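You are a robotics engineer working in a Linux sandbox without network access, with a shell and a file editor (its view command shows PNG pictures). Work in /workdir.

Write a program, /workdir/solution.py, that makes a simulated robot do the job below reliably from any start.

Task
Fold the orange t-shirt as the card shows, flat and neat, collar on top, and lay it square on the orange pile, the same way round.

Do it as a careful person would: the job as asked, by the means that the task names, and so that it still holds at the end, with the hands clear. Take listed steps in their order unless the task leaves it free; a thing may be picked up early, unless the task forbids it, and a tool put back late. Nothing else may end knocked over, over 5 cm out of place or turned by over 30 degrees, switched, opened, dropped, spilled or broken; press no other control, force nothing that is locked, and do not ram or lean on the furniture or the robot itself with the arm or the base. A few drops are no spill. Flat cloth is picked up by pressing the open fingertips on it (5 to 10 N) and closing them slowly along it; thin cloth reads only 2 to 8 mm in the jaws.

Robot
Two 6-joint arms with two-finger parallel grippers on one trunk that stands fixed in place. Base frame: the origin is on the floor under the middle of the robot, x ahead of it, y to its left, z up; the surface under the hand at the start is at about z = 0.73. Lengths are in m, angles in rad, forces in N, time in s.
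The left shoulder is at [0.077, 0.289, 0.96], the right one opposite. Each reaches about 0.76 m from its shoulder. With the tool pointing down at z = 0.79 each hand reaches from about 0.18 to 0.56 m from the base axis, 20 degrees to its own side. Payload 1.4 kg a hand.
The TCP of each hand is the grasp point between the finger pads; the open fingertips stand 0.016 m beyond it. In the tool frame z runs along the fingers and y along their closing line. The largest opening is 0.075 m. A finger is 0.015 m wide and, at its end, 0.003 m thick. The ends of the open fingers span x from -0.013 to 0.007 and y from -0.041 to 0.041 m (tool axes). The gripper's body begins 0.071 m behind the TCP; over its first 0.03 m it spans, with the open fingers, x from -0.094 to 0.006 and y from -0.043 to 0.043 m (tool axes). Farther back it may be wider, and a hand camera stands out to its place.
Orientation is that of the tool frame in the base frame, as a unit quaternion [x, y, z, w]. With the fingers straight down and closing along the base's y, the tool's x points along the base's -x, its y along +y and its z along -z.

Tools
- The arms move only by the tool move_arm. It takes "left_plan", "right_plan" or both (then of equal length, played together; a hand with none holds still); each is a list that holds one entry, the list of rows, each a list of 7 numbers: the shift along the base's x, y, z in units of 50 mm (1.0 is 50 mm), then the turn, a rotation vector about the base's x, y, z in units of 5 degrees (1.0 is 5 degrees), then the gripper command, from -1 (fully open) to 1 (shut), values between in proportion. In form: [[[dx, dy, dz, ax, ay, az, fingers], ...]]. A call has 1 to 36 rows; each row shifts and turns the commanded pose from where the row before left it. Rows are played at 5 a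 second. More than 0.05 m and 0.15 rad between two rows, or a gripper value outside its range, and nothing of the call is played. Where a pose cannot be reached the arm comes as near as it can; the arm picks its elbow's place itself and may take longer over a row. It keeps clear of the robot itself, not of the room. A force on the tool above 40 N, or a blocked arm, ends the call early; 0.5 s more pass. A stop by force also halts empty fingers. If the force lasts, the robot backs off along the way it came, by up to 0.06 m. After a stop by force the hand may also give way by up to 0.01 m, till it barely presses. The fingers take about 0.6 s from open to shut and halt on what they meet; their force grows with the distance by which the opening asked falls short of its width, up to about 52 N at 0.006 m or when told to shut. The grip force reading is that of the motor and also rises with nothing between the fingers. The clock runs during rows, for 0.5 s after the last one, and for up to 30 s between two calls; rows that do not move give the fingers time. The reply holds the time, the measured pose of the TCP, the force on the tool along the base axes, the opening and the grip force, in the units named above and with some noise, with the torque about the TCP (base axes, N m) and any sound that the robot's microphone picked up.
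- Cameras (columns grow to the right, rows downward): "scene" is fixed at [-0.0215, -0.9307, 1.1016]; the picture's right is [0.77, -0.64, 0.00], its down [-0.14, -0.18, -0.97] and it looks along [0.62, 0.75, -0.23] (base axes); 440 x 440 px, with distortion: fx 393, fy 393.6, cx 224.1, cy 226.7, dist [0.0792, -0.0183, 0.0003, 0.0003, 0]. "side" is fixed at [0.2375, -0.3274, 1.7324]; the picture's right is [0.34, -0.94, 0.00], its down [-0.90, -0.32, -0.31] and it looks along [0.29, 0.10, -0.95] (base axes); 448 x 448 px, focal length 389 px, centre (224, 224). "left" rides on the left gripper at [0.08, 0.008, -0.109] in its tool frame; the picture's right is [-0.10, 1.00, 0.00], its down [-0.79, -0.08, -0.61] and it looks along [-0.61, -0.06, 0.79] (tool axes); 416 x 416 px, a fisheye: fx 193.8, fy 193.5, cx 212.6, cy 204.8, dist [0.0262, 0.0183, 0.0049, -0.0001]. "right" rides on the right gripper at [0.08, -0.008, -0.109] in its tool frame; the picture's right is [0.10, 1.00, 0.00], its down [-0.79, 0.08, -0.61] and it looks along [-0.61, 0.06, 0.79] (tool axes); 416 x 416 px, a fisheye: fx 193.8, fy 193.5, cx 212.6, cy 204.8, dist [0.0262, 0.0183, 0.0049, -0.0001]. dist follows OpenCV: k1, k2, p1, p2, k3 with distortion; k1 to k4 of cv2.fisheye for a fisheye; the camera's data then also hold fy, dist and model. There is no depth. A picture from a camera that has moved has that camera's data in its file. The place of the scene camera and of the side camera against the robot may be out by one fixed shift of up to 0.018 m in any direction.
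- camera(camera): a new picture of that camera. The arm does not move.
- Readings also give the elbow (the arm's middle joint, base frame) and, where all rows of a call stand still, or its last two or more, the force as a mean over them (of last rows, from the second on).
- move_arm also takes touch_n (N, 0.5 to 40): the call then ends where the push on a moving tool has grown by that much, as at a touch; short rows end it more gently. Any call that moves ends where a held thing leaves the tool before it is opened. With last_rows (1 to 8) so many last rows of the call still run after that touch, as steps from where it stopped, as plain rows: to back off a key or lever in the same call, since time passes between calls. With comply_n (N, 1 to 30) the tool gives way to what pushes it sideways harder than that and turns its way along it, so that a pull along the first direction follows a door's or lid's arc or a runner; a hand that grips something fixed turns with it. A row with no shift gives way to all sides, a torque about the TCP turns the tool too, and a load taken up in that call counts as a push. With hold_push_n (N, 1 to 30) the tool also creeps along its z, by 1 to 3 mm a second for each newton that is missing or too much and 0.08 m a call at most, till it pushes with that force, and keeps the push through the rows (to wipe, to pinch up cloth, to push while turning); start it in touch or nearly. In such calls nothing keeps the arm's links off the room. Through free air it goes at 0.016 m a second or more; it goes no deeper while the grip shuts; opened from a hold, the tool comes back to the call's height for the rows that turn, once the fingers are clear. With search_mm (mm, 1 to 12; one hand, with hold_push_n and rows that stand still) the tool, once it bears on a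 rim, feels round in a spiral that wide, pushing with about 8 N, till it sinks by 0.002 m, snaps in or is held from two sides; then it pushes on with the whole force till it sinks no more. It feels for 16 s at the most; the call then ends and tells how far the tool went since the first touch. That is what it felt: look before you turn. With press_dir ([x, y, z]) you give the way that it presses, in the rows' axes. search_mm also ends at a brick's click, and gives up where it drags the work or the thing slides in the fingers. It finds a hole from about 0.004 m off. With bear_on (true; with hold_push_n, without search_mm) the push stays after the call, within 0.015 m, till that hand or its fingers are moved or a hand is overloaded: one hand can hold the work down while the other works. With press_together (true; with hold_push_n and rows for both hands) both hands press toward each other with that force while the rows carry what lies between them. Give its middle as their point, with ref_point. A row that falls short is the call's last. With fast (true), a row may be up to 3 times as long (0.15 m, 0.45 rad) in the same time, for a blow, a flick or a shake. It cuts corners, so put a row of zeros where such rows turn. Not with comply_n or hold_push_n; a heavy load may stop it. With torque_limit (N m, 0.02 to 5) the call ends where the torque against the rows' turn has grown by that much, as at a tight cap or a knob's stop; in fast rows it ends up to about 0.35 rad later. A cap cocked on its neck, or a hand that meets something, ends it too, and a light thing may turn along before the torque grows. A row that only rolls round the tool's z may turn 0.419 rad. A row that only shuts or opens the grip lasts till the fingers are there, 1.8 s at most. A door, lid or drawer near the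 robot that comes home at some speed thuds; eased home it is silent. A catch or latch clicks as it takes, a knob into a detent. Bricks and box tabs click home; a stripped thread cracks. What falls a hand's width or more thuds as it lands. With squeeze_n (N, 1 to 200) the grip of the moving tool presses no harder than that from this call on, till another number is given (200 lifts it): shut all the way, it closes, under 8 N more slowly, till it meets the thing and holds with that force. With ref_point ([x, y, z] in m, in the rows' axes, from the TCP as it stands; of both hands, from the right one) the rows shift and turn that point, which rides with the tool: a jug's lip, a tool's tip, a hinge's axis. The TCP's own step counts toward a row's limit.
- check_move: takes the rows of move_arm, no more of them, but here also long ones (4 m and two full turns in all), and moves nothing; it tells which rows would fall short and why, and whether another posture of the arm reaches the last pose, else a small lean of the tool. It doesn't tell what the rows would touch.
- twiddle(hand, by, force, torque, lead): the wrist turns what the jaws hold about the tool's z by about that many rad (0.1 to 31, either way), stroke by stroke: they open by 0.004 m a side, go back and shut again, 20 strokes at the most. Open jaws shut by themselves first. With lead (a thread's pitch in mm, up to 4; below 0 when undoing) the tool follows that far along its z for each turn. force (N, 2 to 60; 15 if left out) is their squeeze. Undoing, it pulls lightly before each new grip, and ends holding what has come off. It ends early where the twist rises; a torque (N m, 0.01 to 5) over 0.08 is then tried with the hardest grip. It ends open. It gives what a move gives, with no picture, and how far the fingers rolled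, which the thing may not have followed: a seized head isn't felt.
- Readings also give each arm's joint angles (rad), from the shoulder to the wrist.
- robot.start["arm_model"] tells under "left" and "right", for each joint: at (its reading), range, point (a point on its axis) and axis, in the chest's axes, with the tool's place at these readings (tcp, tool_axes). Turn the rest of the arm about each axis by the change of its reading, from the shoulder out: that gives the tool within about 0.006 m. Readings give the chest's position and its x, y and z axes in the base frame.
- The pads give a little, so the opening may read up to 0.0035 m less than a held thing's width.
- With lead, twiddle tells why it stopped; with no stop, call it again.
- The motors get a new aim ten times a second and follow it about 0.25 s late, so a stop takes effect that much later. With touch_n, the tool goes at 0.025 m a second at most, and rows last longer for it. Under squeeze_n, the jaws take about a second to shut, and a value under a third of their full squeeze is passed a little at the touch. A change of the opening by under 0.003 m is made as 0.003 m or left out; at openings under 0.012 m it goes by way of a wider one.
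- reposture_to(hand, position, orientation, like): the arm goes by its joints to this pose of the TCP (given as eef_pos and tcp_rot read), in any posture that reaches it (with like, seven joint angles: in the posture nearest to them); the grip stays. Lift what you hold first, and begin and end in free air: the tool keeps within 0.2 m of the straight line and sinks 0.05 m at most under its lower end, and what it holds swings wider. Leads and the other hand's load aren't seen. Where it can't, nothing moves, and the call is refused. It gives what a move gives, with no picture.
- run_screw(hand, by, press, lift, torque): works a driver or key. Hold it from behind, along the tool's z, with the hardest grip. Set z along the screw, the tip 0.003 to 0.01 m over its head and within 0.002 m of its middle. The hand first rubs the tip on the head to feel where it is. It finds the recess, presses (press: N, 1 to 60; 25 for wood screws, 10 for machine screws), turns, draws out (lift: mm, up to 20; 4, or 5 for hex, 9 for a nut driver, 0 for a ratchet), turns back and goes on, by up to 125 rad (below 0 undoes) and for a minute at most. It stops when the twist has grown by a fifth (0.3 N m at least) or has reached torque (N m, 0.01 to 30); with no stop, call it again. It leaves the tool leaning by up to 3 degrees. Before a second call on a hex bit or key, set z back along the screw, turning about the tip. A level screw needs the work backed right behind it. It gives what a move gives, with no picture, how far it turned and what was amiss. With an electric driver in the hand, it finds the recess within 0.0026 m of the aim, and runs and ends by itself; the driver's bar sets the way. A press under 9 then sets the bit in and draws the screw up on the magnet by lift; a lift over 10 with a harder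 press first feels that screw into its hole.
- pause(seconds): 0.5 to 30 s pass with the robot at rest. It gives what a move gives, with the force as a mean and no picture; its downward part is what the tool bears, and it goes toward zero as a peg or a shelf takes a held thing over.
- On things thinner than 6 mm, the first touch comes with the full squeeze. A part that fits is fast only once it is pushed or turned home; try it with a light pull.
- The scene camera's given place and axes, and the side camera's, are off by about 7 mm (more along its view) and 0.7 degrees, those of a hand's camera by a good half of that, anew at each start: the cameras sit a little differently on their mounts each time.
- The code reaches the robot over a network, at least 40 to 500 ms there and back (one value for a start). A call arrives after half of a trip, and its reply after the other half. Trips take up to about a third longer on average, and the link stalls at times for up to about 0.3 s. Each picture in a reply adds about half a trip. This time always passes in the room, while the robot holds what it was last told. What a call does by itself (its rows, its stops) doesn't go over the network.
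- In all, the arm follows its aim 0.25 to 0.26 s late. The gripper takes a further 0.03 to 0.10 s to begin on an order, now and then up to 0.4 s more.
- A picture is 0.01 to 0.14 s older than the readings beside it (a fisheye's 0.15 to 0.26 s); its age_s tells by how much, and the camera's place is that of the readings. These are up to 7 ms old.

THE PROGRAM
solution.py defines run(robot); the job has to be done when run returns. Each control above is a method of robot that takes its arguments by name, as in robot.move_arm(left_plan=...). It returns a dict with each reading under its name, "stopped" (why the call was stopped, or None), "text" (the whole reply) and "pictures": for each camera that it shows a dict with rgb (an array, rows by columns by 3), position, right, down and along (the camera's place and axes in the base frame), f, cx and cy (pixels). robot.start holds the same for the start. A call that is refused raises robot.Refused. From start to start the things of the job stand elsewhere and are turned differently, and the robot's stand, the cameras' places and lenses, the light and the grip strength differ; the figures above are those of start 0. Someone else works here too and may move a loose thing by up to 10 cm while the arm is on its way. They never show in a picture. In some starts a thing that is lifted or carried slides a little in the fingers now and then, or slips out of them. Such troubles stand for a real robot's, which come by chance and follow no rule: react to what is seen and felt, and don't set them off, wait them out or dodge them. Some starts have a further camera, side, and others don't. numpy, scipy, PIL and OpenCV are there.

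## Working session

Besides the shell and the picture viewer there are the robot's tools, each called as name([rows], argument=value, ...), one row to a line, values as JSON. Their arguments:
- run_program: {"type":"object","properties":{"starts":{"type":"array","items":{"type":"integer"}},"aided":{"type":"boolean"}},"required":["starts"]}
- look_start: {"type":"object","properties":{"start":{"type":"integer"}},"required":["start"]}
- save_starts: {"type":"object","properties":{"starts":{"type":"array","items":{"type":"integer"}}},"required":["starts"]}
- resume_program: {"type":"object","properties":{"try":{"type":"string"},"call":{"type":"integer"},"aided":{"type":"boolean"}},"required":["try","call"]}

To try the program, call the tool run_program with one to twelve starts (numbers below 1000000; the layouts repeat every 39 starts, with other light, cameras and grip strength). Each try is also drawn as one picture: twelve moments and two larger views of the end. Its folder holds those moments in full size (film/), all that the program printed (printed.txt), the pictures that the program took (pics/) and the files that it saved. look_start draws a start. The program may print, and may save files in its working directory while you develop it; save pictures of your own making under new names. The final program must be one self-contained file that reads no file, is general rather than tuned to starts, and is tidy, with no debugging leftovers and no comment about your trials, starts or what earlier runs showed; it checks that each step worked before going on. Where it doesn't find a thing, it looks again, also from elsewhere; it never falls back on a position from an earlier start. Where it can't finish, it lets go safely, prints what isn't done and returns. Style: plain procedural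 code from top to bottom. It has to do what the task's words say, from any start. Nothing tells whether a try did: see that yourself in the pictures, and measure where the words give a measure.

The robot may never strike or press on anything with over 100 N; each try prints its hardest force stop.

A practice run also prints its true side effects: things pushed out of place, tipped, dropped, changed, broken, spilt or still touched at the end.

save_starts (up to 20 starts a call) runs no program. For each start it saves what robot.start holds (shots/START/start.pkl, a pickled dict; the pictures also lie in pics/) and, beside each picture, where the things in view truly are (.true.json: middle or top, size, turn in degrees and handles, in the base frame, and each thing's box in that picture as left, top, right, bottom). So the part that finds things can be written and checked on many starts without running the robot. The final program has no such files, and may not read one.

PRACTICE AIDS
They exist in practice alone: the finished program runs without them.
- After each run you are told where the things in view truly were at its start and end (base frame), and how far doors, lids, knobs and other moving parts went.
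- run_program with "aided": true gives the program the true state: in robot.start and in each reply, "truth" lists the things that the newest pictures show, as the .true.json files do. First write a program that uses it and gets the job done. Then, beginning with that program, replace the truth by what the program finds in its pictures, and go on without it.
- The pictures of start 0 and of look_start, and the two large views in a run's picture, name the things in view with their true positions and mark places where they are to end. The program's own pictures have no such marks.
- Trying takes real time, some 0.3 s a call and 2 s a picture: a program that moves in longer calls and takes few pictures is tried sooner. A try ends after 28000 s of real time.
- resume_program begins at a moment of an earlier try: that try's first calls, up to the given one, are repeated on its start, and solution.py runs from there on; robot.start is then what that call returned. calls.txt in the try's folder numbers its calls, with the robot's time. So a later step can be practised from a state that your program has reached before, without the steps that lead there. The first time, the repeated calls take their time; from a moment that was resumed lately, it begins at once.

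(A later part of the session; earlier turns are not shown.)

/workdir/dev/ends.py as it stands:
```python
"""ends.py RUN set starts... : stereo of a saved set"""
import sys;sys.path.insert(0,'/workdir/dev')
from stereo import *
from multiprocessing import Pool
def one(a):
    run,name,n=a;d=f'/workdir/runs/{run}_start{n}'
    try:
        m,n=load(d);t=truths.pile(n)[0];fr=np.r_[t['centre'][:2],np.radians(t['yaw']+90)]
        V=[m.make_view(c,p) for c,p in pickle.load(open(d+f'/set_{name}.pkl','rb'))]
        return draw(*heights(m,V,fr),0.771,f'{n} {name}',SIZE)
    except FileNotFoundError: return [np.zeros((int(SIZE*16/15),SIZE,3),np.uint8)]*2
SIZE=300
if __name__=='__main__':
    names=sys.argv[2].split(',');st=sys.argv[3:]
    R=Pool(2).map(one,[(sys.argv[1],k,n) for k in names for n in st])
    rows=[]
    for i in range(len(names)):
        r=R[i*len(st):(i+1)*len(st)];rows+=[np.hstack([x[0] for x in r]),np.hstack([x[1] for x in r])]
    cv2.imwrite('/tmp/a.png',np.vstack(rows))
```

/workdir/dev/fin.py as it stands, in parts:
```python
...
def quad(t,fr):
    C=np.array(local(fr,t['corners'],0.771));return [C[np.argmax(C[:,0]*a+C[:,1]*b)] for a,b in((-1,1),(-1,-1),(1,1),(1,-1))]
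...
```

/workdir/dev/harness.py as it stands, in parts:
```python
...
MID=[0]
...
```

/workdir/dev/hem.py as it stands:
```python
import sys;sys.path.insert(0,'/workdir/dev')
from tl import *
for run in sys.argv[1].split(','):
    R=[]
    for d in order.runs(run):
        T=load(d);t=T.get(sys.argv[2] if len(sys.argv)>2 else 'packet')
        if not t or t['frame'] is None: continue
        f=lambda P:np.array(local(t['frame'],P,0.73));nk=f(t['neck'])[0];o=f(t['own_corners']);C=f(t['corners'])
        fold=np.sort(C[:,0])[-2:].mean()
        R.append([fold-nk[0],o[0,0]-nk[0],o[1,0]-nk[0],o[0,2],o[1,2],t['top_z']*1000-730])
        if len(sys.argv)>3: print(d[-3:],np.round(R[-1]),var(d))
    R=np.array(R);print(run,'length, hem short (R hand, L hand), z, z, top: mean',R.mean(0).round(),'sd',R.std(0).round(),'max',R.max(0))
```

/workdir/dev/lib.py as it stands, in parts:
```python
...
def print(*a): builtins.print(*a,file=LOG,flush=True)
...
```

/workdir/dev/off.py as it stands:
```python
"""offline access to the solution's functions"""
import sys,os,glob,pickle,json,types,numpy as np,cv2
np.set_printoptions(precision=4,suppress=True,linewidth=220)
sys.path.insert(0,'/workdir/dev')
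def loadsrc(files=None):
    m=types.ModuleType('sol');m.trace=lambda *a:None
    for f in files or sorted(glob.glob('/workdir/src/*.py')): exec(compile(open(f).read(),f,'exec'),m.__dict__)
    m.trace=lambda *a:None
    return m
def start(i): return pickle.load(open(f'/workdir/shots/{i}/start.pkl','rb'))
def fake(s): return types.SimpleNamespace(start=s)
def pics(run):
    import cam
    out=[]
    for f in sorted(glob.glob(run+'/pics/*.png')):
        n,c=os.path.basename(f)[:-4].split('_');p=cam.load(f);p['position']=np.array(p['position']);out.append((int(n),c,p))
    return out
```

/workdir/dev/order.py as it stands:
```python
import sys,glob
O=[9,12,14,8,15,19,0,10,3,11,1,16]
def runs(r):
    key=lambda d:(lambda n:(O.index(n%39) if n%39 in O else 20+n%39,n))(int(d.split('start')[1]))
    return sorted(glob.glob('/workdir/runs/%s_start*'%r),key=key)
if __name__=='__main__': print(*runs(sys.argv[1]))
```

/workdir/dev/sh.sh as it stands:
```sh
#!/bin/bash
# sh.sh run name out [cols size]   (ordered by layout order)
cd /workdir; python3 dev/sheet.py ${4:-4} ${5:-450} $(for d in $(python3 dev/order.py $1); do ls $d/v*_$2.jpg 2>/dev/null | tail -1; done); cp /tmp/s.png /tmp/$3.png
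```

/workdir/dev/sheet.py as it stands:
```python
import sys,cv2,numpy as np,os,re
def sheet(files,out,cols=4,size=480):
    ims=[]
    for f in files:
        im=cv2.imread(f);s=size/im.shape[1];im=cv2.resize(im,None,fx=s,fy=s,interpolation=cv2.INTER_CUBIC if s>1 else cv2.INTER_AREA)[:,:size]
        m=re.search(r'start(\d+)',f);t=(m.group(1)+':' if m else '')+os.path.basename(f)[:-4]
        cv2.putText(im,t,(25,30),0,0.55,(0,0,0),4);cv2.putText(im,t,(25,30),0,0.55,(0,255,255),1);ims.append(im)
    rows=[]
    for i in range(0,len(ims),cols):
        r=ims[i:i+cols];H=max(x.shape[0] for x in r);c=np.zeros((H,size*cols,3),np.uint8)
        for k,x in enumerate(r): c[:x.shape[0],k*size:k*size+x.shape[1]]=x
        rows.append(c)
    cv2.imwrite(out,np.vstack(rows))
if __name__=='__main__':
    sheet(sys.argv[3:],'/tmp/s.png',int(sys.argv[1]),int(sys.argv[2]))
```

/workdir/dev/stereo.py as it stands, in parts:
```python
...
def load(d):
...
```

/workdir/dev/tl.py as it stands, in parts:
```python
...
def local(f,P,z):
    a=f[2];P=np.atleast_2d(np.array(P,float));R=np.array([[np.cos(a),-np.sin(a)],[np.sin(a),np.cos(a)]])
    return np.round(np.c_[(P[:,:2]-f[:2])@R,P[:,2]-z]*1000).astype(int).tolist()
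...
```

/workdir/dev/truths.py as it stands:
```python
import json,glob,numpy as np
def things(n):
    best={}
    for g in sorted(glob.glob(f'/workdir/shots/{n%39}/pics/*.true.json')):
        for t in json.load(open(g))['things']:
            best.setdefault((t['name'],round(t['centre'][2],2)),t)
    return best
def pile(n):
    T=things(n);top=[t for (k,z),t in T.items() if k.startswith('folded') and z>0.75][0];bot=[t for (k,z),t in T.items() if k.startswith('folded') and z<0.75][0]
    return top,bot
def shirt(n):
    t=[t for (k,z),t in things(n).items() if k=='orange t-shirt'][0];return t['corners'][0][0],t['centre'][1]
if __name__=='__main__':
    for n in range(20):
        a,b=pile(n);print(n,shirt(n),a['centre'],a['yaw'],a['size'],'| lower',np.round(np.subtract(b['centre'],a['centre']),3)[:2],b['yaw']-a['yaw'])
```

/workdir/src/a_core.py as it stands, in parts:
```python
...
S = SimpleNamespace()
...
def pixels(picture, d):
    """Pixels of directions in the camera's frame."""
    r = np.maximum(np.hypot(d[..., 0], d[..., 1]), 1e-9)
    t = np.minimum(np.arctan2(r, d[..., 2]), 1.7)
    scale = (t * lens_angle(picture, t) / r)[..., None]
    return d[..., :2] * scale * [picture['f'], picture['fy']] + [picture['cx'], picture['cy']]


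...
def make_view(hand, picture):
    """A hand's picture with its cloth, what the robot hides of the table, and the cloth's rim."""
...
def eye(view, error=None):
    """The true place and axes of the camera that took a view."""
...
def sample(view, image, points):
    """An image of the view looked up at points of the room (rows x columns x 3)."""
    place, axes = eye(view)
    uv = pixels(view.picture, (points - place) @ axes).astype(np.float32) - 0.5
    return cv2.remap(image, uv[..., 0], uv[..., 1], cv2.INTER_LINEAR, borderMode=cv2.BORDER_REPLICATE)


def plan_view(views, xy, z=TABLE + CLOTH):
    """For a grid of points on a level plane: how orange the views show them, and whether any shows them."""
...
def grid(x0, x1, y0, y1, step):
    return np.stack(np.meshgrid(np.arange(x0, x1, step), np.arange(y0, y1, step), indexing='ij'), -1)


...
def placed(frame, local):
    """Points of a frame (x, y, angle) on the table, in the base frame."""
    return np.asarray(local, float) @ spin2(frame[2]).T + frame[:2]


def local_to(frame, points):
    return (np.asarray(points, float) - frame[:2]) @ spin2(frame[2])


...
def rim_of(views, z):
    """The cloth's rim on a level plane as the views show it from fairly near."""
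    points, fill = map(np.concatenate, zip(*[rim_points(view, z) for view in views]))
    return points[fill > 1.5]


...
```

```bash
cd /workdir; cat > dev/log.sh <<'E'
#!/bin/bash
cd /workdir; for d in $(python3 dev/order.py $1); do echo -n "${d#*start}: "; grep -hE "^(MID|AGAIN|OVERHANG|STOP)|^(PINCH|HOLD) turn_over" $d/log.txt | sed "s/turn_over_onto_pile//; s/the commanded.*//; s/[]'[]//g" | cut -c1-90| tr '\n' ';'; cat $d/printed.txt | head -c 200; echo; done
E
bash dev/log.sh 025; python3 dev/hem.py 025 packet all; python3 dev/fin.py 025 mid0 end0 end1 end2 | cut -c1-130
```

```text
204: STOP 207.4 stopped in row 4 (left hand): the held thing left the tool; ;PINCH  0.0072, 0.0070;HOLD  0.0072, 0.0070;MID mid0 -0.0121;HOLD  0.0072, 0.0070;MID mid1 -0.0066;HOLD  0.0072, 0.0070;MID mid2 -0.0010;OVERHANG 0.0180;
207: STOP 214.2 stopped in row 4 (right hand): the held thing left the tool; ;PINCH  0.0078, 0.0075;HOLD  0.0075, 0.0075;MID mid0 -0.0018;OVERHANG 0.0215;
209: PINCH  0.0076, 0.0079;HOLD  0.0073, 0.0079;MID mid0 -0.0036;OVERHANG 0.0140;
203: STOP 225.7 stopped in row 4 (right hand): the held thing left the tool; ;PINCH  0.0079, 0.0081;HOLD  0.0079, 0.0081;MID mid0 -0.0011;OVERHANG 0.0215;
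210: PINCH  0.0069, 0.0086;HOLD  0.0069, 0.0086;MID mid0 -0.0015;OVERHANG 0.0220;
214: STOP 197.1 stopped in row 4 (left hand): the held thing left the tool; ;PINCH  0.0084, 0.0078;HOLD  0.0084, 0.0078;MID mid0 -0.0027;OVERHANG 0.0135;
195: PINCH  0.0083, 0.0072;HOLD  0.0082, 0.0072;MID mid0 -0.0060;HOLD  0.0082, 0.0072;MID mid1 -0.0020;OVERHANG 0.0175;
205: PINCH  0.0083, 0.0068;HOLD  0.0081, 0.0068;MID mid0 0.0033;OVERHANG 0.0295;
198: AGAIN fold_hem_up the fingers did not get hold of the cloth;STOP 229.9 stopped in row 4 (left hand): the held thing left the tool; ;PINCH  0.0064, 0.0069;HOLD  0.0064, 0.0069;MID mid0 -0.0043;OVERHANG 0.0135;
206: PINCH  0.0084, 0.0084;HOLD  0.0084, 0.0080;MID mid0 -0.0013;OVERHANG 0.0135;
196: PINCH  0.0083, 0.0085;HOLD  0.0083, 0.0085;MID mid0 0.0026;OVERHANG 0.0100;
211: PINCH  0.0076, 0.0080;HOLD  0.0076, 0.0080;MID mid0 -0.0049;OVERHANG 0.0095;
204 [234.  19.  19.  14.  14.  45.] hem 0.768 sweep 0.027 pleat 0.061
207 [237.  17.  36.   7.  18.  37.] hem 0.779 sweep 0.027 pleat 0.061
209 [238.  24.  22.   6.  10.  35.] hem 0.772 sweep 0.045 pleat 0.061
203 [236.  25.  20.   9.  18.  42.] hem 0.768 sweep 0.027 pleat 0.067
210 [232.  20.  22.  15.   9.  38.] hem 0.779 sweep 0.027 pleat 0.067
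214 [236.  19.  38.   7.   9.  43.] hem 0.772 sweep 0.045 pleat 0.067
195 [241.  40.  33.  12.  21.  46.] hem 0.768 sweep 0.027 pleat 0.061
205 [236.  18.  11.   7.   9.  40.] hem 0.779 sweep 0.027 pleat 0.061
198 [234.  17.  19.   7.  10.  43.] hem 0.772 sweep 0.045 pleat 0.061
206 [237.  19.  21.   7.   4.  40.] hem 0.768 sweep 0.027 pleat 0.067
196 [240.  16.  47.   6.  10.  36.] hem 0.779 sweep 0.027 pleat 0.067
211 [232.   4.  11.   7.   4.  37.] hem 0.772 sweep 0.045 pleat 0.067
025 length, hem short (R hand, L hand), z, z, top: mean [236.  20.  25.   9.  11.  40.] sd [ 3.  8. 11.  3.  5.  3.] max [241.  40.  47.  15.  21.  46.]
204 mid0  fold u -146 -127 v   83 -125 | far u  -13  -13 v   93 -106 | neck  -35   4  99 | top 124 | hem u  -21  -23 z  35 | yaw  
204 end0  fold u -134 -115 v  101 -118 | far u   88  100 v  100  -98 | neck   90   8  12 | top 39 | hem u   83   94 z   6 | yaw  1
204 end1  fold u -134 -115 v  101 -118 | far u   88  100 v  100  -98 | neck   90   8  11 | top 39 | hem u   83   94 z   6 | yaw  1
204 end2  fold u -137 -116 v   99 -118 | far u   88  100 v  101  -99 | neck   90  11   9 | top 26 | hem u   83   94 z   6 | yaw  1
207 mid0  fold u -143 -139 v   88 -113 | far u  -20   -7 v   96 -108 | neck  -29   5  95 | top 126 | hem u  -20   -7 z  40 | yaw  
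207 end0  fold u -116 -129 v  107 -103 | far u   98   85 v   95 -104 | neck   98   5  12 | top 32 | hem u   98   77 z   7 | yaw   
207 end1  fold u -116 -129 v  107 -103 | far u   98   86 v   95 -104 | neck   98   5  10 | top 32 | hem u   98   77 z   7 | yaw   
207 end2  fold u -115 -133 v  108 -100 | far u   98   85 v   96 -105 | neck   98   4   9 | top 27 | hem u   99   77 z   7 | yaw   
209 mid0  fold u -147 -134 v   90 -116 | far u  -10   -2 v   99  -97 | neck  -28   2  97 | top 120 | hem u  -18  -16 z  46 | yaw  
209 end0  fold u -129 -128 v  104 -104 | far u   92   90 v  106  -97 | neck  100   5  10 | top 40 | hem u   90   93 z  10 | yaw  1
209 end1  fold u -129 -128 v  104 -104 | far u   92   90 v  106  -98 | neck  100   6   9 | top 39 | hem u   90   93 z  10 | yaw  1
209 end2  fold u -126 -127 v  105 -104 | far u   90   91 v  109  -97 | neck   99  10   9 | top 27 | hem u   90   94 z  10 | yaw  1
203 mid0  fold u -136 -143 v   84 -112 | far u  -19  -13 v  101 -103 | neck  -37  -2  97 | top 123 | hem u  -28  -36 z  49 | yaw  
203 end0  fold u -105 -125 v   90 -107 | far u   87   91 v  104  -99 | neck   97   2  10 | top 39 | hem u   84   91 z   8 | yaw  1
203 end1  fold u -105 -125 v   90 -107 | far u   87   91 v  104  -99 | neck   97   3   9 | top 39 | hem u   84   91 z   7 | yaw  1
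203 end2  fold u -105 -128 v   90 -107 | far u   87   93 v  104 -100 | neck   97   2   7 | top 30 | hem u   84   91 z   7 | yaw  1
210 mid0  fold u -132 -136 v   80 -120 | far u   -4   -6 v   89 -104 | neck  -30  -2  98 | top 128 | hem u  -25  -17 z  42 | yaw  
210 end0  fold u -113 -106 v   79 -124 | far u   76  107 v  100  -96 | neck  101   9   7 | top 41 | hem u   89   96 z   8 | yaw   
210 end1  fold u -113 -106 v   79 -124 | far u   76  107 v  100  -96 | neck  101   9   7 | top 41 | hem u   89   96 z   8 | yaw   
210 end2  fold u -113 -113 v   81 -122 | far u   77  108 v  102  -96 | neck  101  10   7 | top 31 | hem u   88   97 z   8 | yaw   
214 mid0  fold u -150 -132 v   85 -112 | far u  -31  -12 v  101 -101 | neck  -38  11  92 | top 124 | hem u  -33  -20 z  48 | yaw  
214 end0  fold u -124 -120 v   88 -107 | far u   91   93 v   99 -101 | neck  100  18  16 | top 34 | hem u   97   81 z   9 | yaw  -
214 end1  fold u -124 -120 v   88 -107 | far u   92   93 v   98 -102 | neck  100  18  16 | top 33 | hem u   97   81 z   9 | yaw  -
214 end2  fold u -121 -124 v   96 -106 | far u   93   93 v   98 -102 | neck  100  17  10 | top 28 | hem u   97   81 z   9 | yaw  -
195 mid0  fold u -144 -137 v   85 -105 | far u  -19  -12 v   86  -95 | neck  -35   4 103 | top 119 | hem u  -20    5 z  53 | yaw  
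195 end0  fold u -134 -126 v   94 -105 | far u   84   98 v   89  -87 | neck  102  13  13 | top 42 | hem u   84   80 z  10 | yaw   
195 end1  fold u -134 -126 v   94 -105 | far u   88   98 v   91  -87 | neck   99  13   6 | top 36 | hem u   84   80 z  10 | yaw   
195 end2  fold u -133 -126 v   94 -105 | far u   88   98 v   96  -91 | neck  101  11   2 | top 29 | hem u   83   80 z  10 | yaw   
205 mid0  fold u -124 -120 v   89 -104 | far u  -24  -13 v  122  -95 | neck  -32   9  93 | top 146 | hem u  -28  -51 z  64 | yaw  
205 end0  fold u -101  -95 v   95 -100 | far u  119  131 v  115  -68 | neck   94  -6  30 | top 50 | hem u  117  118 z  10 | yaw   
205 end1  fold u  -88  -92 v  100  -96 | far u  120  119 v  115  -86 | neck  107  -4  12 | top 37 | hem u  128  118 z   8 | yaw   
205 end2  fold u  -59  -58 v   97 -103 | far u  127  151 v  115  -81 | neck  139  -2 -24 | top 39 | hem u  135  131 z  -6 | yaw   
198 mid0  fold u -145 -130 v   81 -115 | far u  -12  -12 v   86 -109 | neck  -30  -3 103 | top 127 | hem u  -20   -8 z  44 | yaw  
198 end0  fold u -128 -126 v   96 -111 | far u   94   92 v   88 -112 | neck   95   1  13 | top 31 | hem u   96   90 z  11 | yaw  -
198 end1  fold u -128 -126 v   96 -111 | far u   94   92 v   88 -112 | neck   95   1  13 | top 31 | hem u   96   90 z  11 | yaw  -
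198 end2  fold u -128 -126 v   97 -111 | far u   94   92 v   88 -112 | neck   96   2   9 | top 27 | hem u   96   91 z  11 | yaw  -
206 mid0  fold u -142 -128 v   80 -110 | far u  -23  -11 v  101  -97 | neck  -38  -6  96 | top 131 | hem u  -31  -32 z  52 | yaw  
206 end0  fold u -111 -112 v   91 -104 | far u  111  103 v   95  -97 | neck  107 -12  15 | top 45 | hem u  107  102 z  10 | yaw  1
206 end1  fold u -111 -112 v   91 -104 | far u  111  103 v   95  -98 | neck  108 -11  14 | top 41 | hem u  107  102 z  10 | yaw  1
206 end2  fold u -107 -112 v   98 -104 | far u  111  104 v   95  -98 | neck  107  -5  10 | top 27 | hem u  107  100 z  10 | yaw  1
196 mid0  fold u -145 -131 v   87 -112 | far u  -32   -4 v  110  -86 | neck  -39  10 103 | top 135 | hem u  -39  -18 z  54 | yaw  
196 end0  fold u -128 -112 v   92 -111 | far u   91   99 v  105  -94 | neck   97  13  10 | top 46 | hem u  100   75 z  10 | yaw  2
196 end1  fold u -128 -112 v   92 -111 | far u   92   99 v  105  -94 | neck   99  16  10 | top 35 | hem u  100   75 z  10 | yaw  2
196 end2  fold u -128 -115 v   91 -110 | far u   92   99 v  105  -94 | neck  100  15  10 | top 27 | hem u   99   75 z  10 | yaw  2
211 mid0  fold u -149 -138 v   83 -108 | far u  -22  -13 v   96  -95 | neck  -41   8  94 | top 133 | hem u  -30  -52 z  51 | yaw  
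211 end0  fold u -120 -108 v   84 -108 | far u  100  117 v  107  -89 | neck   99  13   6 | top 39 | hem u  107  108 z  10 | yaw  -
211 end1  fold u -120 -108 v   84 -108 | far u  100  117 v  107  -89 | neck   99  13   6 | top 39 | hem u  107  108 z  10 | yaw  -
211 end2  fold u -122 -111 v   85 -106 | far u  100  117 v  107  -89 | neck   99  14   6 | top 28 | hem u  107  108 z  10 | yaw  -
```

```bash
cd /workdir; python3 dev/ends.py 025 end2 204 207 209 203 210 214; python3 -c "
import cv2;im=cv2.imread('/tmp/a.png');cv2.imwrite('/tmp/b1.png',im[:320])"; python3 dev/ends.py 025 end2 195 205 198 206 196 211;  python3 -c "
import cv2,numpy as np;im=cv2.imread('/tmp/a.png');cv2.imwrite('/tmp/b.png',np.vstack([cv2.imread('/tmp/b1.png'),im[:320]]))"; cat dev/pilecrop.py
```

```text
"""pilecrop.py RUN name [cols size]: scene pictures cropped round the pile"""
import sys,glob,json,re;sys.path.insert(0,'/workdir/dev')
import cv2,numpy as np,truths,order
cols=int(sys.argv[3]) if len(sys.argv)>3 else 4;size=int(sys.argv[4]) if len(sys.argv)>4 else 450
ims=[]
for d in order.runs(sys.argv[1]):
  n=int(d.split('start')[1])
  for name in sys.argv[2].split(','):
    f=sorted(glob.glob(d+'/v*_%s_scene.jpg'%name))
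    if not f: continue
    c=json.load(open(d+'/pics/000_scene.json'));p=np.r_[truths.pile(n)[0]['centre'][:2],0.79]-c['position']
    x,y,z=[p@np.array(c[k]) for k in('right','down','along')];u,v=c['cx']+c['f']*x/z,c['cy']+c['f']*y/z;r=c['f']*0.2/z;s=size/(2*r)
    im=cv2.warpAffine(cv2.imread(f[-1]),np.array([[s,0,size/2-s*u],[0,s,size*0.36-s*v]]),(size,int(size*0.75)),flags=cv2.INTER_CUBIC)
    cv2.putText(im,'%d %s'%(n,name),(5,18),0,0.55,(0,0,0),4);cv2.putText(im,'%d %s'%(n,name),(5,18),0,0.55,(0,255,255),1);ims.append(im)
while len(ims)%cols: ims.append(ims[0]*0)
cv2.imwrite('/tmp/a.png',np.vstack([np.hstack(ims[i:i+cols]) for i in range(0,len(ims),cols)]))
```

View /tmp/b.png

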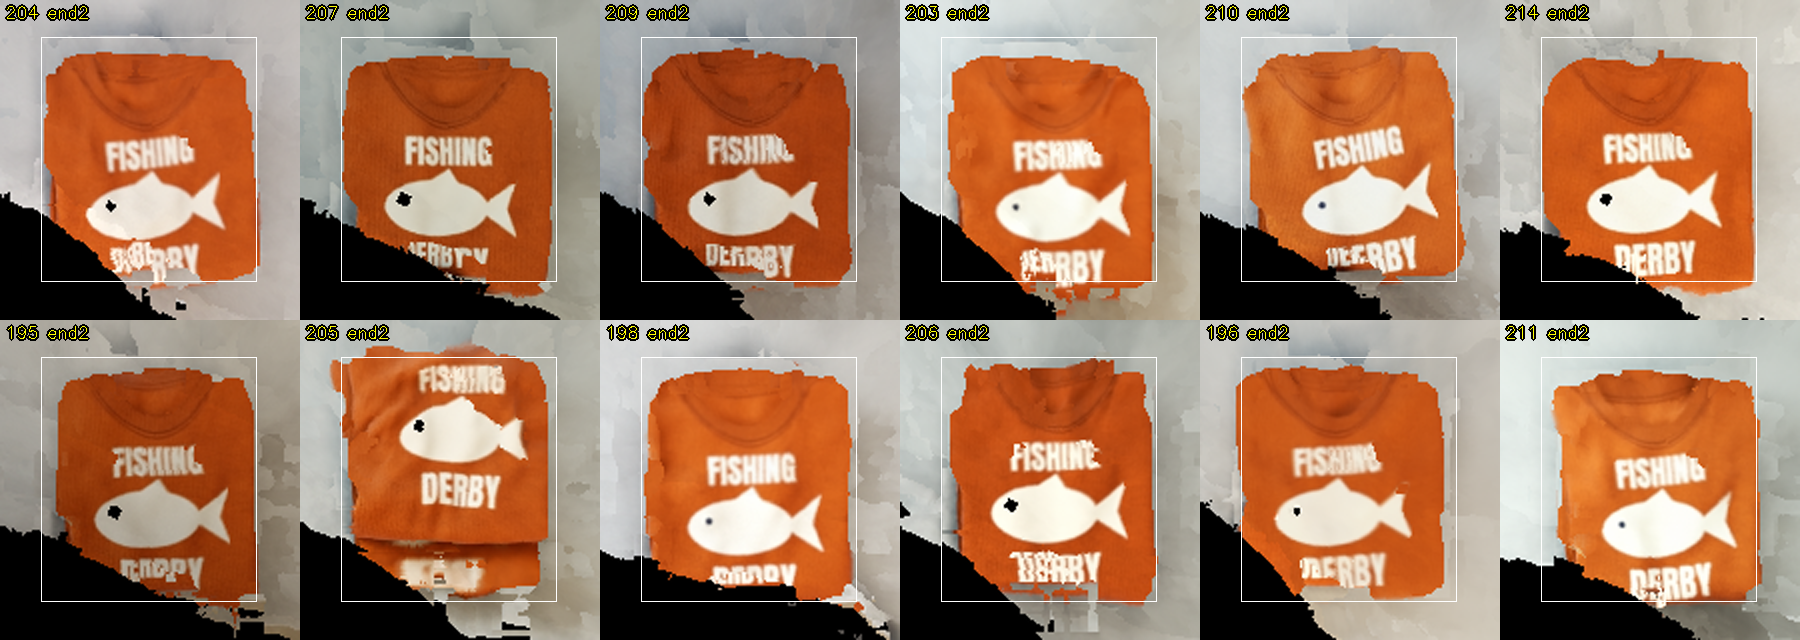

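```bash
cd /workdir; cat > dev/topv.py <<'E'
"""topv.py RUN set view z starts...: one view rectified on a plane, in the true pile's frame"""
import sys;sys.path.insert(0,'/workdir/dev')
from stereo import *
run,name,k,z=sys.argv[1:5];ims=[]
for n in sys.argv[5:]:
    d=f'/workdir/runs/{run}_start{n}';m,n=load(d);fr=m.S.pile
    V=[m.make_view(c,p) for c,p in pickle.load(open(d+f'/set_{name}.pkl','rb'))];v=V[int(k)]
    res=0.0008;g=m.grid(-0.16,0.16,-0.14,0.14,res)[::-1,::-1];xy=m.placed(fr,g);P=np.concatenate([xy,np.full(xy.shape[:2]+(1,),float(z))],-1)
    im=m.sample(v,v.picture['rgb'],P)[:,:,::-1].copy();im=np.clip(im*(200/np.percentile(im[150:250,100:250,2],40)),0,255).astype(np.uint8)
    px=lambda u,w:(int((g[0,0,1]-w)/res),int((g[0,0,0]-u)/res))
    cv2.rectangle(im,px(.122,.1075),px(-.122,-.1075),(255,0,0),1);cv2.putText(im,str(n),(5,18),0,0.6,(255,0,0),2);ims.append(im)
while len(ims)%6 and len(ims)>6: ims.append(ims[0]*0)
cv2.imwrite('/tmp/a.png',np.vstack([np.hstack(ims[i:i+6]) for i in range(0,len(ims),6)]))
E
python3 dev/topv.py 025 end2 1 0.783 204 207 209 203 210 214 195 205 198 206 196 211; grep -A14 "^PINCH turn_over" runs/025_start205/log.txt | grep "  t=" | cut -c1-220;  grep -A12 "^MID" runs/025_start205/log.txt | grep "  t=" | cut -c1-220
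```

```text
  t=211.6 w=1439 l [ 0.2185 -0.3904  0.9793] err[  1   7 -16] F[0 0 1] w0.0081 g46 r [ 0.2332 -0.5437  0.9925] err[-1 10 -2] F[-1  4 -4] w0.0068 g52 
  t=213.9 w=1466 l [ 0.2206 -0.4042  0.9907] err[ 3  1 -2] F[0 1 1] w0.0081 g46 r [ 0.234  -0.5577  0.9925] err[-1  4  0] F[-1  6 -3] w0.0068 g52 
  t=214.8 w=1478 r [ 0.2337 -0.558   0.9927] err[-1  4  0] F[-2  6 -3] w0.0068 g52 
  t=218.3 w=1538 l [ 0.3557 -0.3858  0.8709] err[-4 -1 -1] F[-3  8  1] w0.0078 g45 r [ 0.3782 -0.5371  0.8724] err[2 4 1] F[-5  6 -1] w0.0068 g52 
  t=220.8 w=1585 l [ 0.4249 -0.3804  0.8026] err[-7 -7  9] F[-3  4  2] w0.0081 g45 r [ 0.4462 -0.5271  0.7975] err[-3  3  4] F[-7  6  4] w0.0070 g52 
  t=225.9 w=1671 l [ 0.4951 -0.3342  0.8524] err[-3 -2 -3] F[ 5 -7 -2] w0.0497 g0 r [ 0.5226 -0.522   0.8488] err[-2  0 -9] F[ 3 -2 -1] w0.0499 g0 
  t=220.8 w=1585 l [ 0.4249 -0.3804  0.8026] err[-7 -7  9] F[-3  4  2] w0.0081 g45 r [ 0.4462 -0.5271  0.7975] err[-3  3  4] F[-7  6  4] w0.0070 g52 
  t=225.9 w=1671 l [ 0.4951 -0.3342  0.8524] err[-3 -2 -3] F[ 5 -7 -2] w0.0497 g0 r [ 0.5226 -0.522   0.8488] err[-2  0 -9] F[ 3 -2 -1] w0.0499 g0 
  t=229.7 w=1683 l [0.3592 0.1967 0.9717] err[-1 -3  2] F[4 0 1] w0.0497 g0 
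  t=240.1 w=1757 r [ 0.5161 -0.4158  0.8413] err[ 5 -2  0] F[-1  0 -2] w0.0471 g0 Traceback (most recent call last):
  File "/workdir/dev/topv.py", line 6, in <module>
    d=f'/workdir/runs/{run}_start{n}';m,n=load(d);fr=m.S.pile
                                                     ^^^^^^^^
AttributeError: 'types.SimpleNamespace' object has no attribute 'pile'
```

View /tmp/a.png

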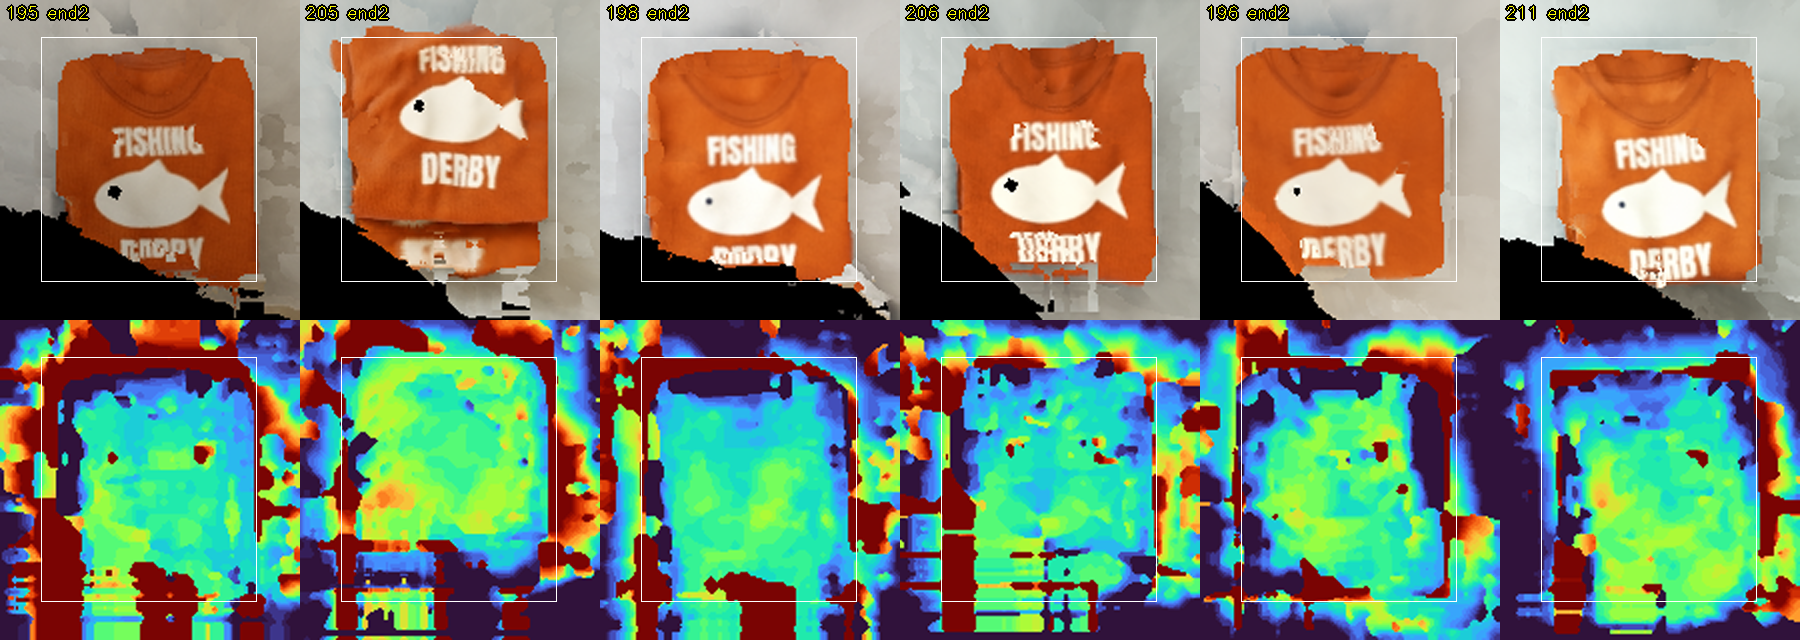

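```bash
cd /workdir; sed -i "s/m,n=load(d);fr=m.S.pile/m,n=load(d);fr=pickle.load(open(d+'\/state.pkl','rb'))['pile']/" dev/topv.py; python3 dev/topv.py 025 end2 1 0.783 204 207 209 203 210 214 195 205 198 206 196 211
```

```text
(no output)
```

View /tmp/a.png

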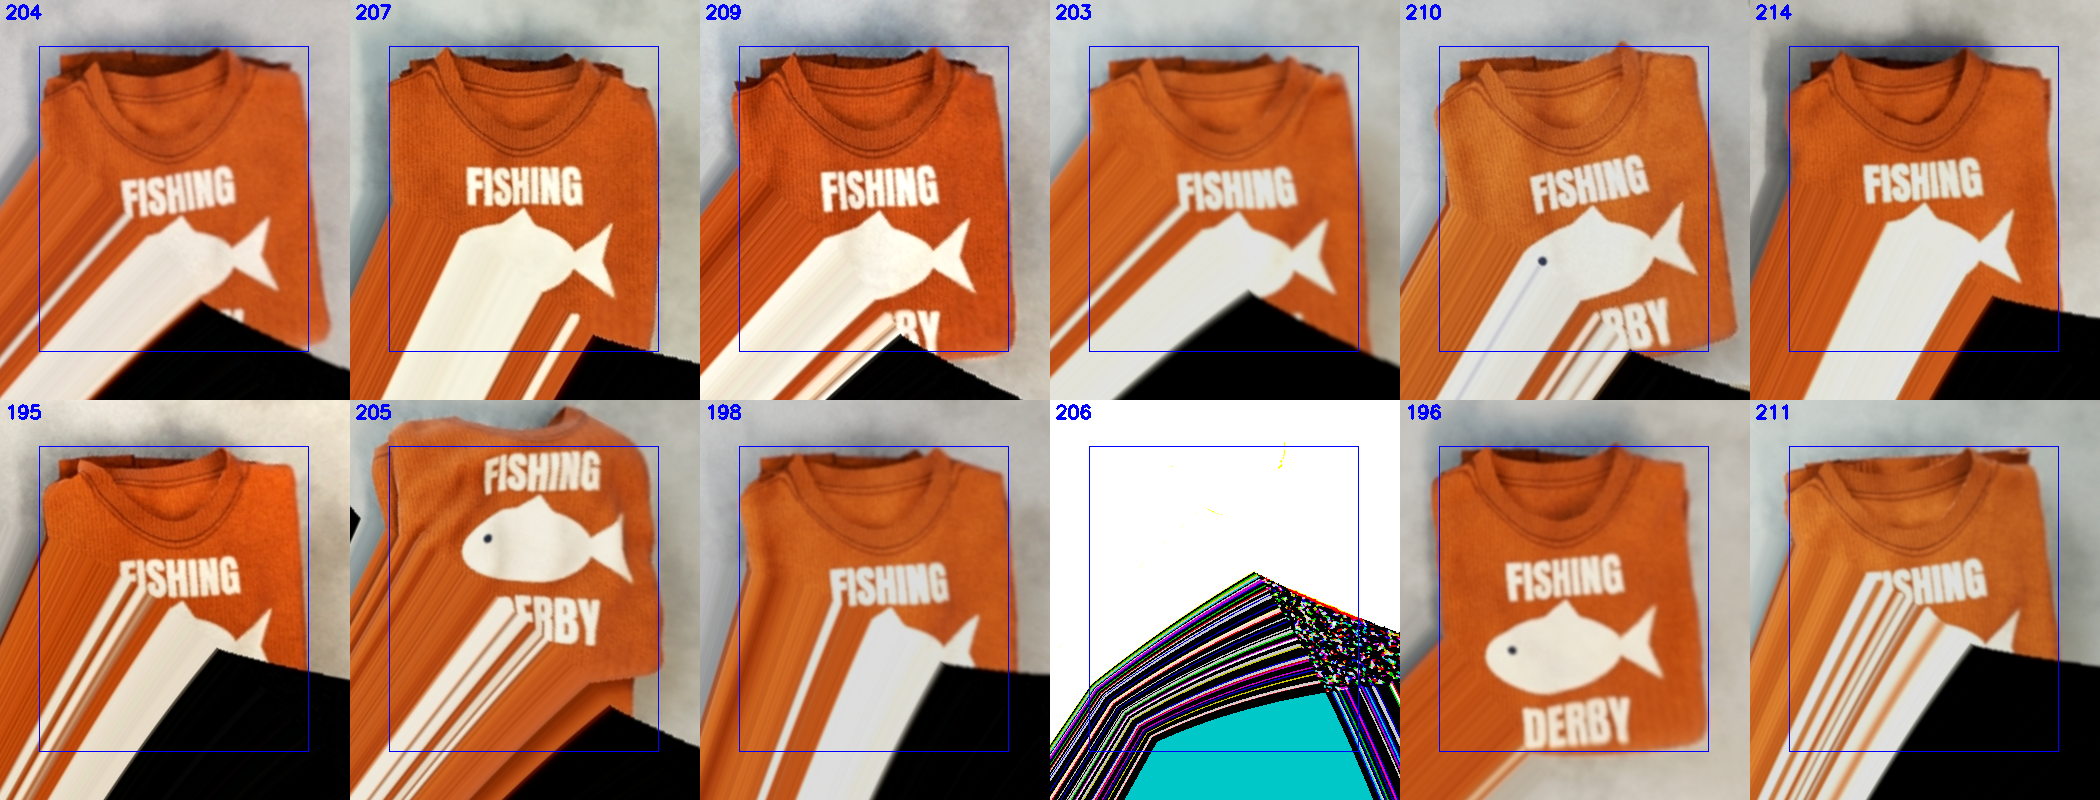

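```bash
cd /workdir; cat > dev/midv.py <<'E'
"""midv.py RUN set starts...: raw right and left pictures with the pile's outline"""
import sys;sys.path.insert(0,'/workdir/dev')
from stereo import *
run,name=sys.argv[1:3];cols=[]
for n in sys.argv[3:]:
    d=f'/workdir/runs/{run}_start{n}';m,n=load(d);fr=pickle.load(open(d+'/state.pkl','rb'))['pile'];col=[]
    for c,p in pickle.load(open(d+f'/set_{name}.pkl','rb')):
        v=m.make_view(c,p);im=p['rgb'][:,:,::-1].copy();pl,ax=m.eye(v)
        t=np.linspace(0,1,30)[:,None];O=np.vstack([a+t*(b-a) for a,b in zip(m.PILE,np.roll(m.PILE,-1,0))])
        P=np.c_[m.placed(fr,O),np.full(len(O),0.786)];uv=m.pixels(p,(P-pl)@ax)
        for u,w in uv: cv2.circle(im,(int(u),int(w)),1,(255,0,0),-1)
        cv2.putText(im,'%d %s'%(n,c),(5,18),0,0.6,(0,255,255),2);col.append(im)
    cols.append(np.vstack(col))
cv2.imwrite('/tmp/a.png',np.hstack(cols))
E
python3 dev/midv.py 025 mid0 210 207 204 205
```

```text
(no output)
```

View /tmp/a.png

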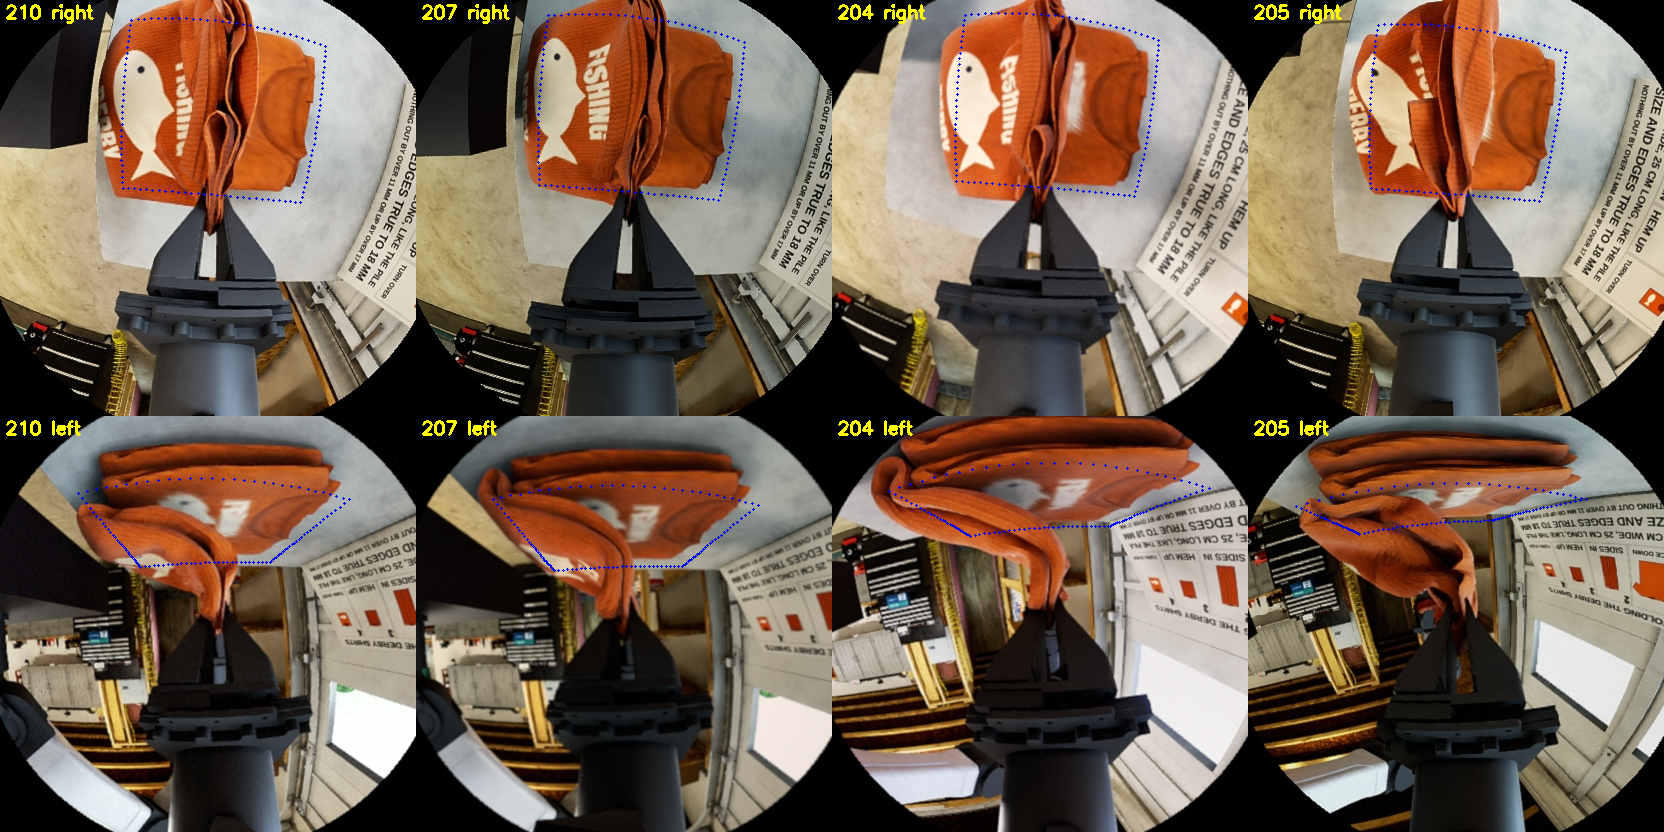

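```bash
cd /workdir; cat > dev/midfit.py <<'E'
import sys;sys.path.insert(0,'/workdir/dev')
from stereo import *
import order,glob,tl,fin
def blob(m,views,fr,z,box):
    g=m.grid(*box,0.001);xy=m.placed(fr,g);c,seen=m.plan_view(views,xy,z)
    w=((c<0.4)&seen).astype(np.uint8);w=cv2.morphologyEx(w,cv2.MORPH_OPEN,np.ones((3,3)))
    n,L,st,_=cv2.connectedComponentsWithStats(w);best=None
    for i in range(1,n):
        x,y,W,H,A=st[i]
        if x==0 or x+W==w.shape[1]: continue
        if best is None or A>st[best][4]: best=i
    if best is None: return np.full(5,np.nan)
    P=g[L==best];e,V=np.linalg.eigh(np.cov(P.T));d=V[:,1]*np.sign(V[1,1])
    return np.r_[P.mean(0)*1e3,np.degrees(np.arctan2(-d[0],d[1])),(P[:,1].min()+P[:,1].max())*500,(P[:,1].max()-P[:,1].min())*1e3]
R=[]
for run in sys.argv[1].split(','):
  for d in order.runs(run):
    m,n=load(d)
    if n in(170,171,175,156,166,205): continue
    fr=pickle.load(open(d+'/state.pkl','rb'))['pile'];T=tl.load(d)
    f=sorted(glob.glob(d+'/set_mid*.pkl'))[-1];v=m.make_view(*pickle.load(open(f,'rb'))[0])
    b=blob(m,[v],fr,0.81,(-0.16,0,-0.13,0.13));u,w=m.local_to(fr,m.rim_of([v],0.786)).T
    sel=(u>-0.13)&(u<-0.09)&(w<-0.06)&(w>-0.16);right=np.median(w[sel])*1e3
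    near=np.median(u[(np.abs(w)<0.06)&(u<-0.1)&(u>-0.2)])*1e3
    V=[m.make_view(c,p) for c,p in pickle.load(open(d+'/set_end2.pkl','rb'))];e=blob(m,[V[0],V[3]],fr,0.792,(-0.09,0.04,-0.1,0.1))
    t=T['end2'];q=fin.quad(t,t['pile']);c=tl.local(t['pile'],t['centre'],0)[0];po=m.local_to(t['pile'],fr[:2])*1e3
    row=[b[1],b[3],b[2],right,near,e[0],e[1],e[2],(q[0][1]+q[1][1])/2,(q[0][0]+q[1][0])/2,c[1],po[0],po[1],np.degrees(fr[2]-t['pile'][2])];R.append(row)
    print(n,'mid: fish v %4.0f mid %4.0f ang %4.0f right %5.0f near %5.0f | end: fish u %4.0f v %4.0f ang %4.1f | truth fold v %4.0f u %4.0f centre v %3.0f | pile est off %3.0f %3.0f %4.1f'%tuple(row))
R=np.array(R);np.set_printoptions(precision=2,suppress=True,linewidth=200);print(np.nanmean(R,0),np.nanstd(R,0),sep='\n');R=R[~np.isnan(R).any(1)];print(np.corrcoef(R.T)[:5,5:11])
E
python3 dev/midfit.py 024,025
```

```text
165 mid: fish v  -16 mid  -21 ang    4 right   -95 near  -125 | end: fish u  -25 v  -11 ang 14.5 | truth fold v   -8 u -122 centre v  -2 | pile est off  -4   1 -2.2
168 mid: fish v   -1 mid   -5 ang   10 right  -106 near  -117 | end: fish u  -14 v    2 ang  2.9 | truth fold v   -4 u -108 centre v  -1 | pile est off  -4  -4 -1.0
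164 mid: fish v    0 mid   -4 ang   16 right  -100 near  -140 | end: fish u  -11 v    1 ang  0.6 | truth fold v   -7 u -106 centre v   0 | pile est off  -6  -3 -1.6
159 mid: fish v   -2 mid   -7 ang    5 right  -103 near  -117 | end: fish u  -24 v    3 ang  2.2 | truth fold v    4 u -108 centre v   3 | pile est off  -3   6 -0.6
167 mid: fish v   -6 mid   -7 ang    9 right   -93 near  -123 | end: fish u  -26 v   -2 ang -0.2 | truth fold v    2 u -111 centre v   0 | pile est off  -2  -4 -1.5
157 mid: fish v   -7 mid   -8 ang   17 right   -98 near  -136 | end: fish u  -21 v   -0 ang  0.6 | truth fold v    0 u -122 centre v   2 | pile est off  -1   2 -2.0
172 mid: fish v   -3 mid   -5 ang   12 right   -95 near  -128 | end: fish u   -3 v    2 ang -0.9 | truth fold v    0 u -105 centre v   0 | pile est off  -9 -12 -1.4
204 mid: fish v   -6 mid   -2 ang    1 right   -79 near  -124 | end: fish u  -49 v   -4 ang  8.9 | truth fold v  -10 u -126 centre v  -1 | pile est off  -8   2 -1.0
207 mid: fish v   -2 mid   -4 ang    4 right   -81 near  -122 | end: fish u  -44 v    5 ang -0.7 | truth fold v    4 u -124 centre v  -2 | pile est off  -5  -3 -0.7
209 mid: fish v   -9 mid  -11 ang   10 right  -103 near  -131 | end: fish u  -45 v    1 ang  3.8 | truth fold v    0 u -126 centre v   4 | pile est off  -4  -1 -1.3
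203 mid: fish v   -6 mid  -11 ang   13 right  -106 near  -139 | end: fish u  -46 v   -8 ang  3.4 | truth fold v   -8 u -116 centre v  -4 | pile est off  -5  -3 -1.4
210 mid: fish v   -8 mid  -14 ang   14 right  -114 near  -135 | end: fish u  -42 v  -14 ang 11.1 | truth fold v  -20 u -113 centre v -11 | pile est off  -3  -2 -0.7
214 mid: fish v   85 mid   73 ang  -59 right  -100 near  -131 | end: fish u  -39 v    3 ang  3.9 | truth fold v   -5 u -122 centre v   0 | pile est off  -6  -3 -0.8
195 mid: fish v   -2 mid   -4 ang    5 right   -90 near  -128 | end: fish u  -38 v   -2 ang  2.7 | truth fold v   -6 u -130 centre v  -2 | pile est off  -2  -6 -0.8
198 mid: fish v   -9 mid  -13 ang    4 right  -108 near  -127 | end: fish u  -44 v   -8 ang  3.7 | truth fold v   -7 u -127 centre v  -6 | pile est off  -7   4 -0.8
206 mid: fish v    0 mid   -7 ang    3 right   -97 near  -127 | end: fish u  -33 v   -3 ang  2.2 | truth fold v   -3 u -110 centre v  -2 | pile est off  -1  -4 -1.3
196 mid: fish v    1 mid   -2 ang   17 right  -105 near  -129 | end: fish u  -34 v    9 ang  5.2 | truth fold v  -10 u -122 centre v   1 | pile est off  -8  -2  0.8
211 mid: fish v   -7 mid  -10 ang   12 right   -87 near  -132 | end: fish u  -42 v   -4 ang  6.7 | truth fold v  -10 u -116 centre v  -3 | pile est off  -6 -11 -1.6
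[   0.11   -3.64    5.35  -97.73 -128.18  -32.21   -1.57    3.93   -4.86 -117.5    -1.33   -4.72   -2.48   -1.1 ]
[21.06 19.17 16.29  9.03  6.37 13.2   5.82  4.03  5.94  7.99  3.32  2.41  4.38  0.63]
[[-0.07  0.33 -0.13  0.04 -0.07  0.14]
 [-0.09  0.38 -0.15  0.08 -0.12  0.2 ]
 [ 0.23 -0.13 -0.06 -0.05  0.24 -0.07]
 [-0.13  0.18 -0.08  0.3  -0.26  0.23]
 [ 0.11  0.26 -0.05  0.44  0.06  0.22]]
```

```bash
cd /workdir; tail -42 runs/025_start210/calls.txt | cut -c1-110; ls runs/025_start210/pics | tail -40 | tr '\n' ' '; cat runs/025_start210/pics/$(ls runs/025_start210/pics | tail -2 | head -1); bash dev/sh.sh 025 laid_right out 6 340
```

```text
138 218.2 s move_arm
139 226.8 s move_arm
140 228.6 s move_arm
141 235.0 s move_arm
142 237.2 s move_arm
143 238.4 s move_arm
144 238.6 s camera
145 241.8 s move_arm
146 242.0 s camera
147 242.5 s camera
148 242.8 s camera
149 245.1 s move_arm
150 245.3 s camera
151 245.6 s camera
152 248.7 s move_arm
153 252.1 s move_arm
154 252.3 s camera
155 260.4 s move_arm
156 263.4 s move_arm
157 263.6 s camera
158 268.4 s move_arm
159 276.5 s move_arm
160 281.4 s move_arm
161 289.4 s move_arm
162 292.9 s move_arm
163 300.9 s move_arm
164 304.4 s move_arm
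165 307.5 s move_arm
166 307.8 s camera
167 310.0 s move_arm
168 310.2 s camera
169 312.3 s move_arm
170 312.6 s camera
171 314.6 s move_arm
172 314.8 s camera
173 316.7 s move_arm
174 316.9 s camera
175 317.2 s camera
176 320.1 s move_arm
177 320.3 s camera
178 324.7 s move_arm
179 324.9 s camera
153_right.json 153_right.png 155_right.json 155_right.png 159_left.json 159_left.png 160_right.json 160_right.png 170_scene.json 170_scene.png 172_right.json 172_right.png 173_left.json 173_left.png 174_scene.json 174_scene.png 176_right.json 176_right.png 177_scene.json 177_scene.png 180_scene.json 180_scene.png 183_scene.json 183_scene.png 194_right.json 194_right.png 196_right.json 196_right.png 198_right.json 198_right.png 200_right.json 200_right.png 203_right.json 203_right.png 204_scene.json 204_scene.png 206_right.json 206_right.png 208_right.json 208_right.png {"position": [0.3012, -0.3578, 1.1079], "right": [0.9933, 0.1115, 0.0298], "down": [0.0698, -0.7863, 0.6138], "along": [0.0918, -0.6076, -0.7889], "f": 193.8, "cx": 212.6, "cy": 204.8, "fy": 193.5, "dist": [0.0262, 0.0183, 0.0049, -0.0001], "model": "fisheye", "age_s": 0.23}
```

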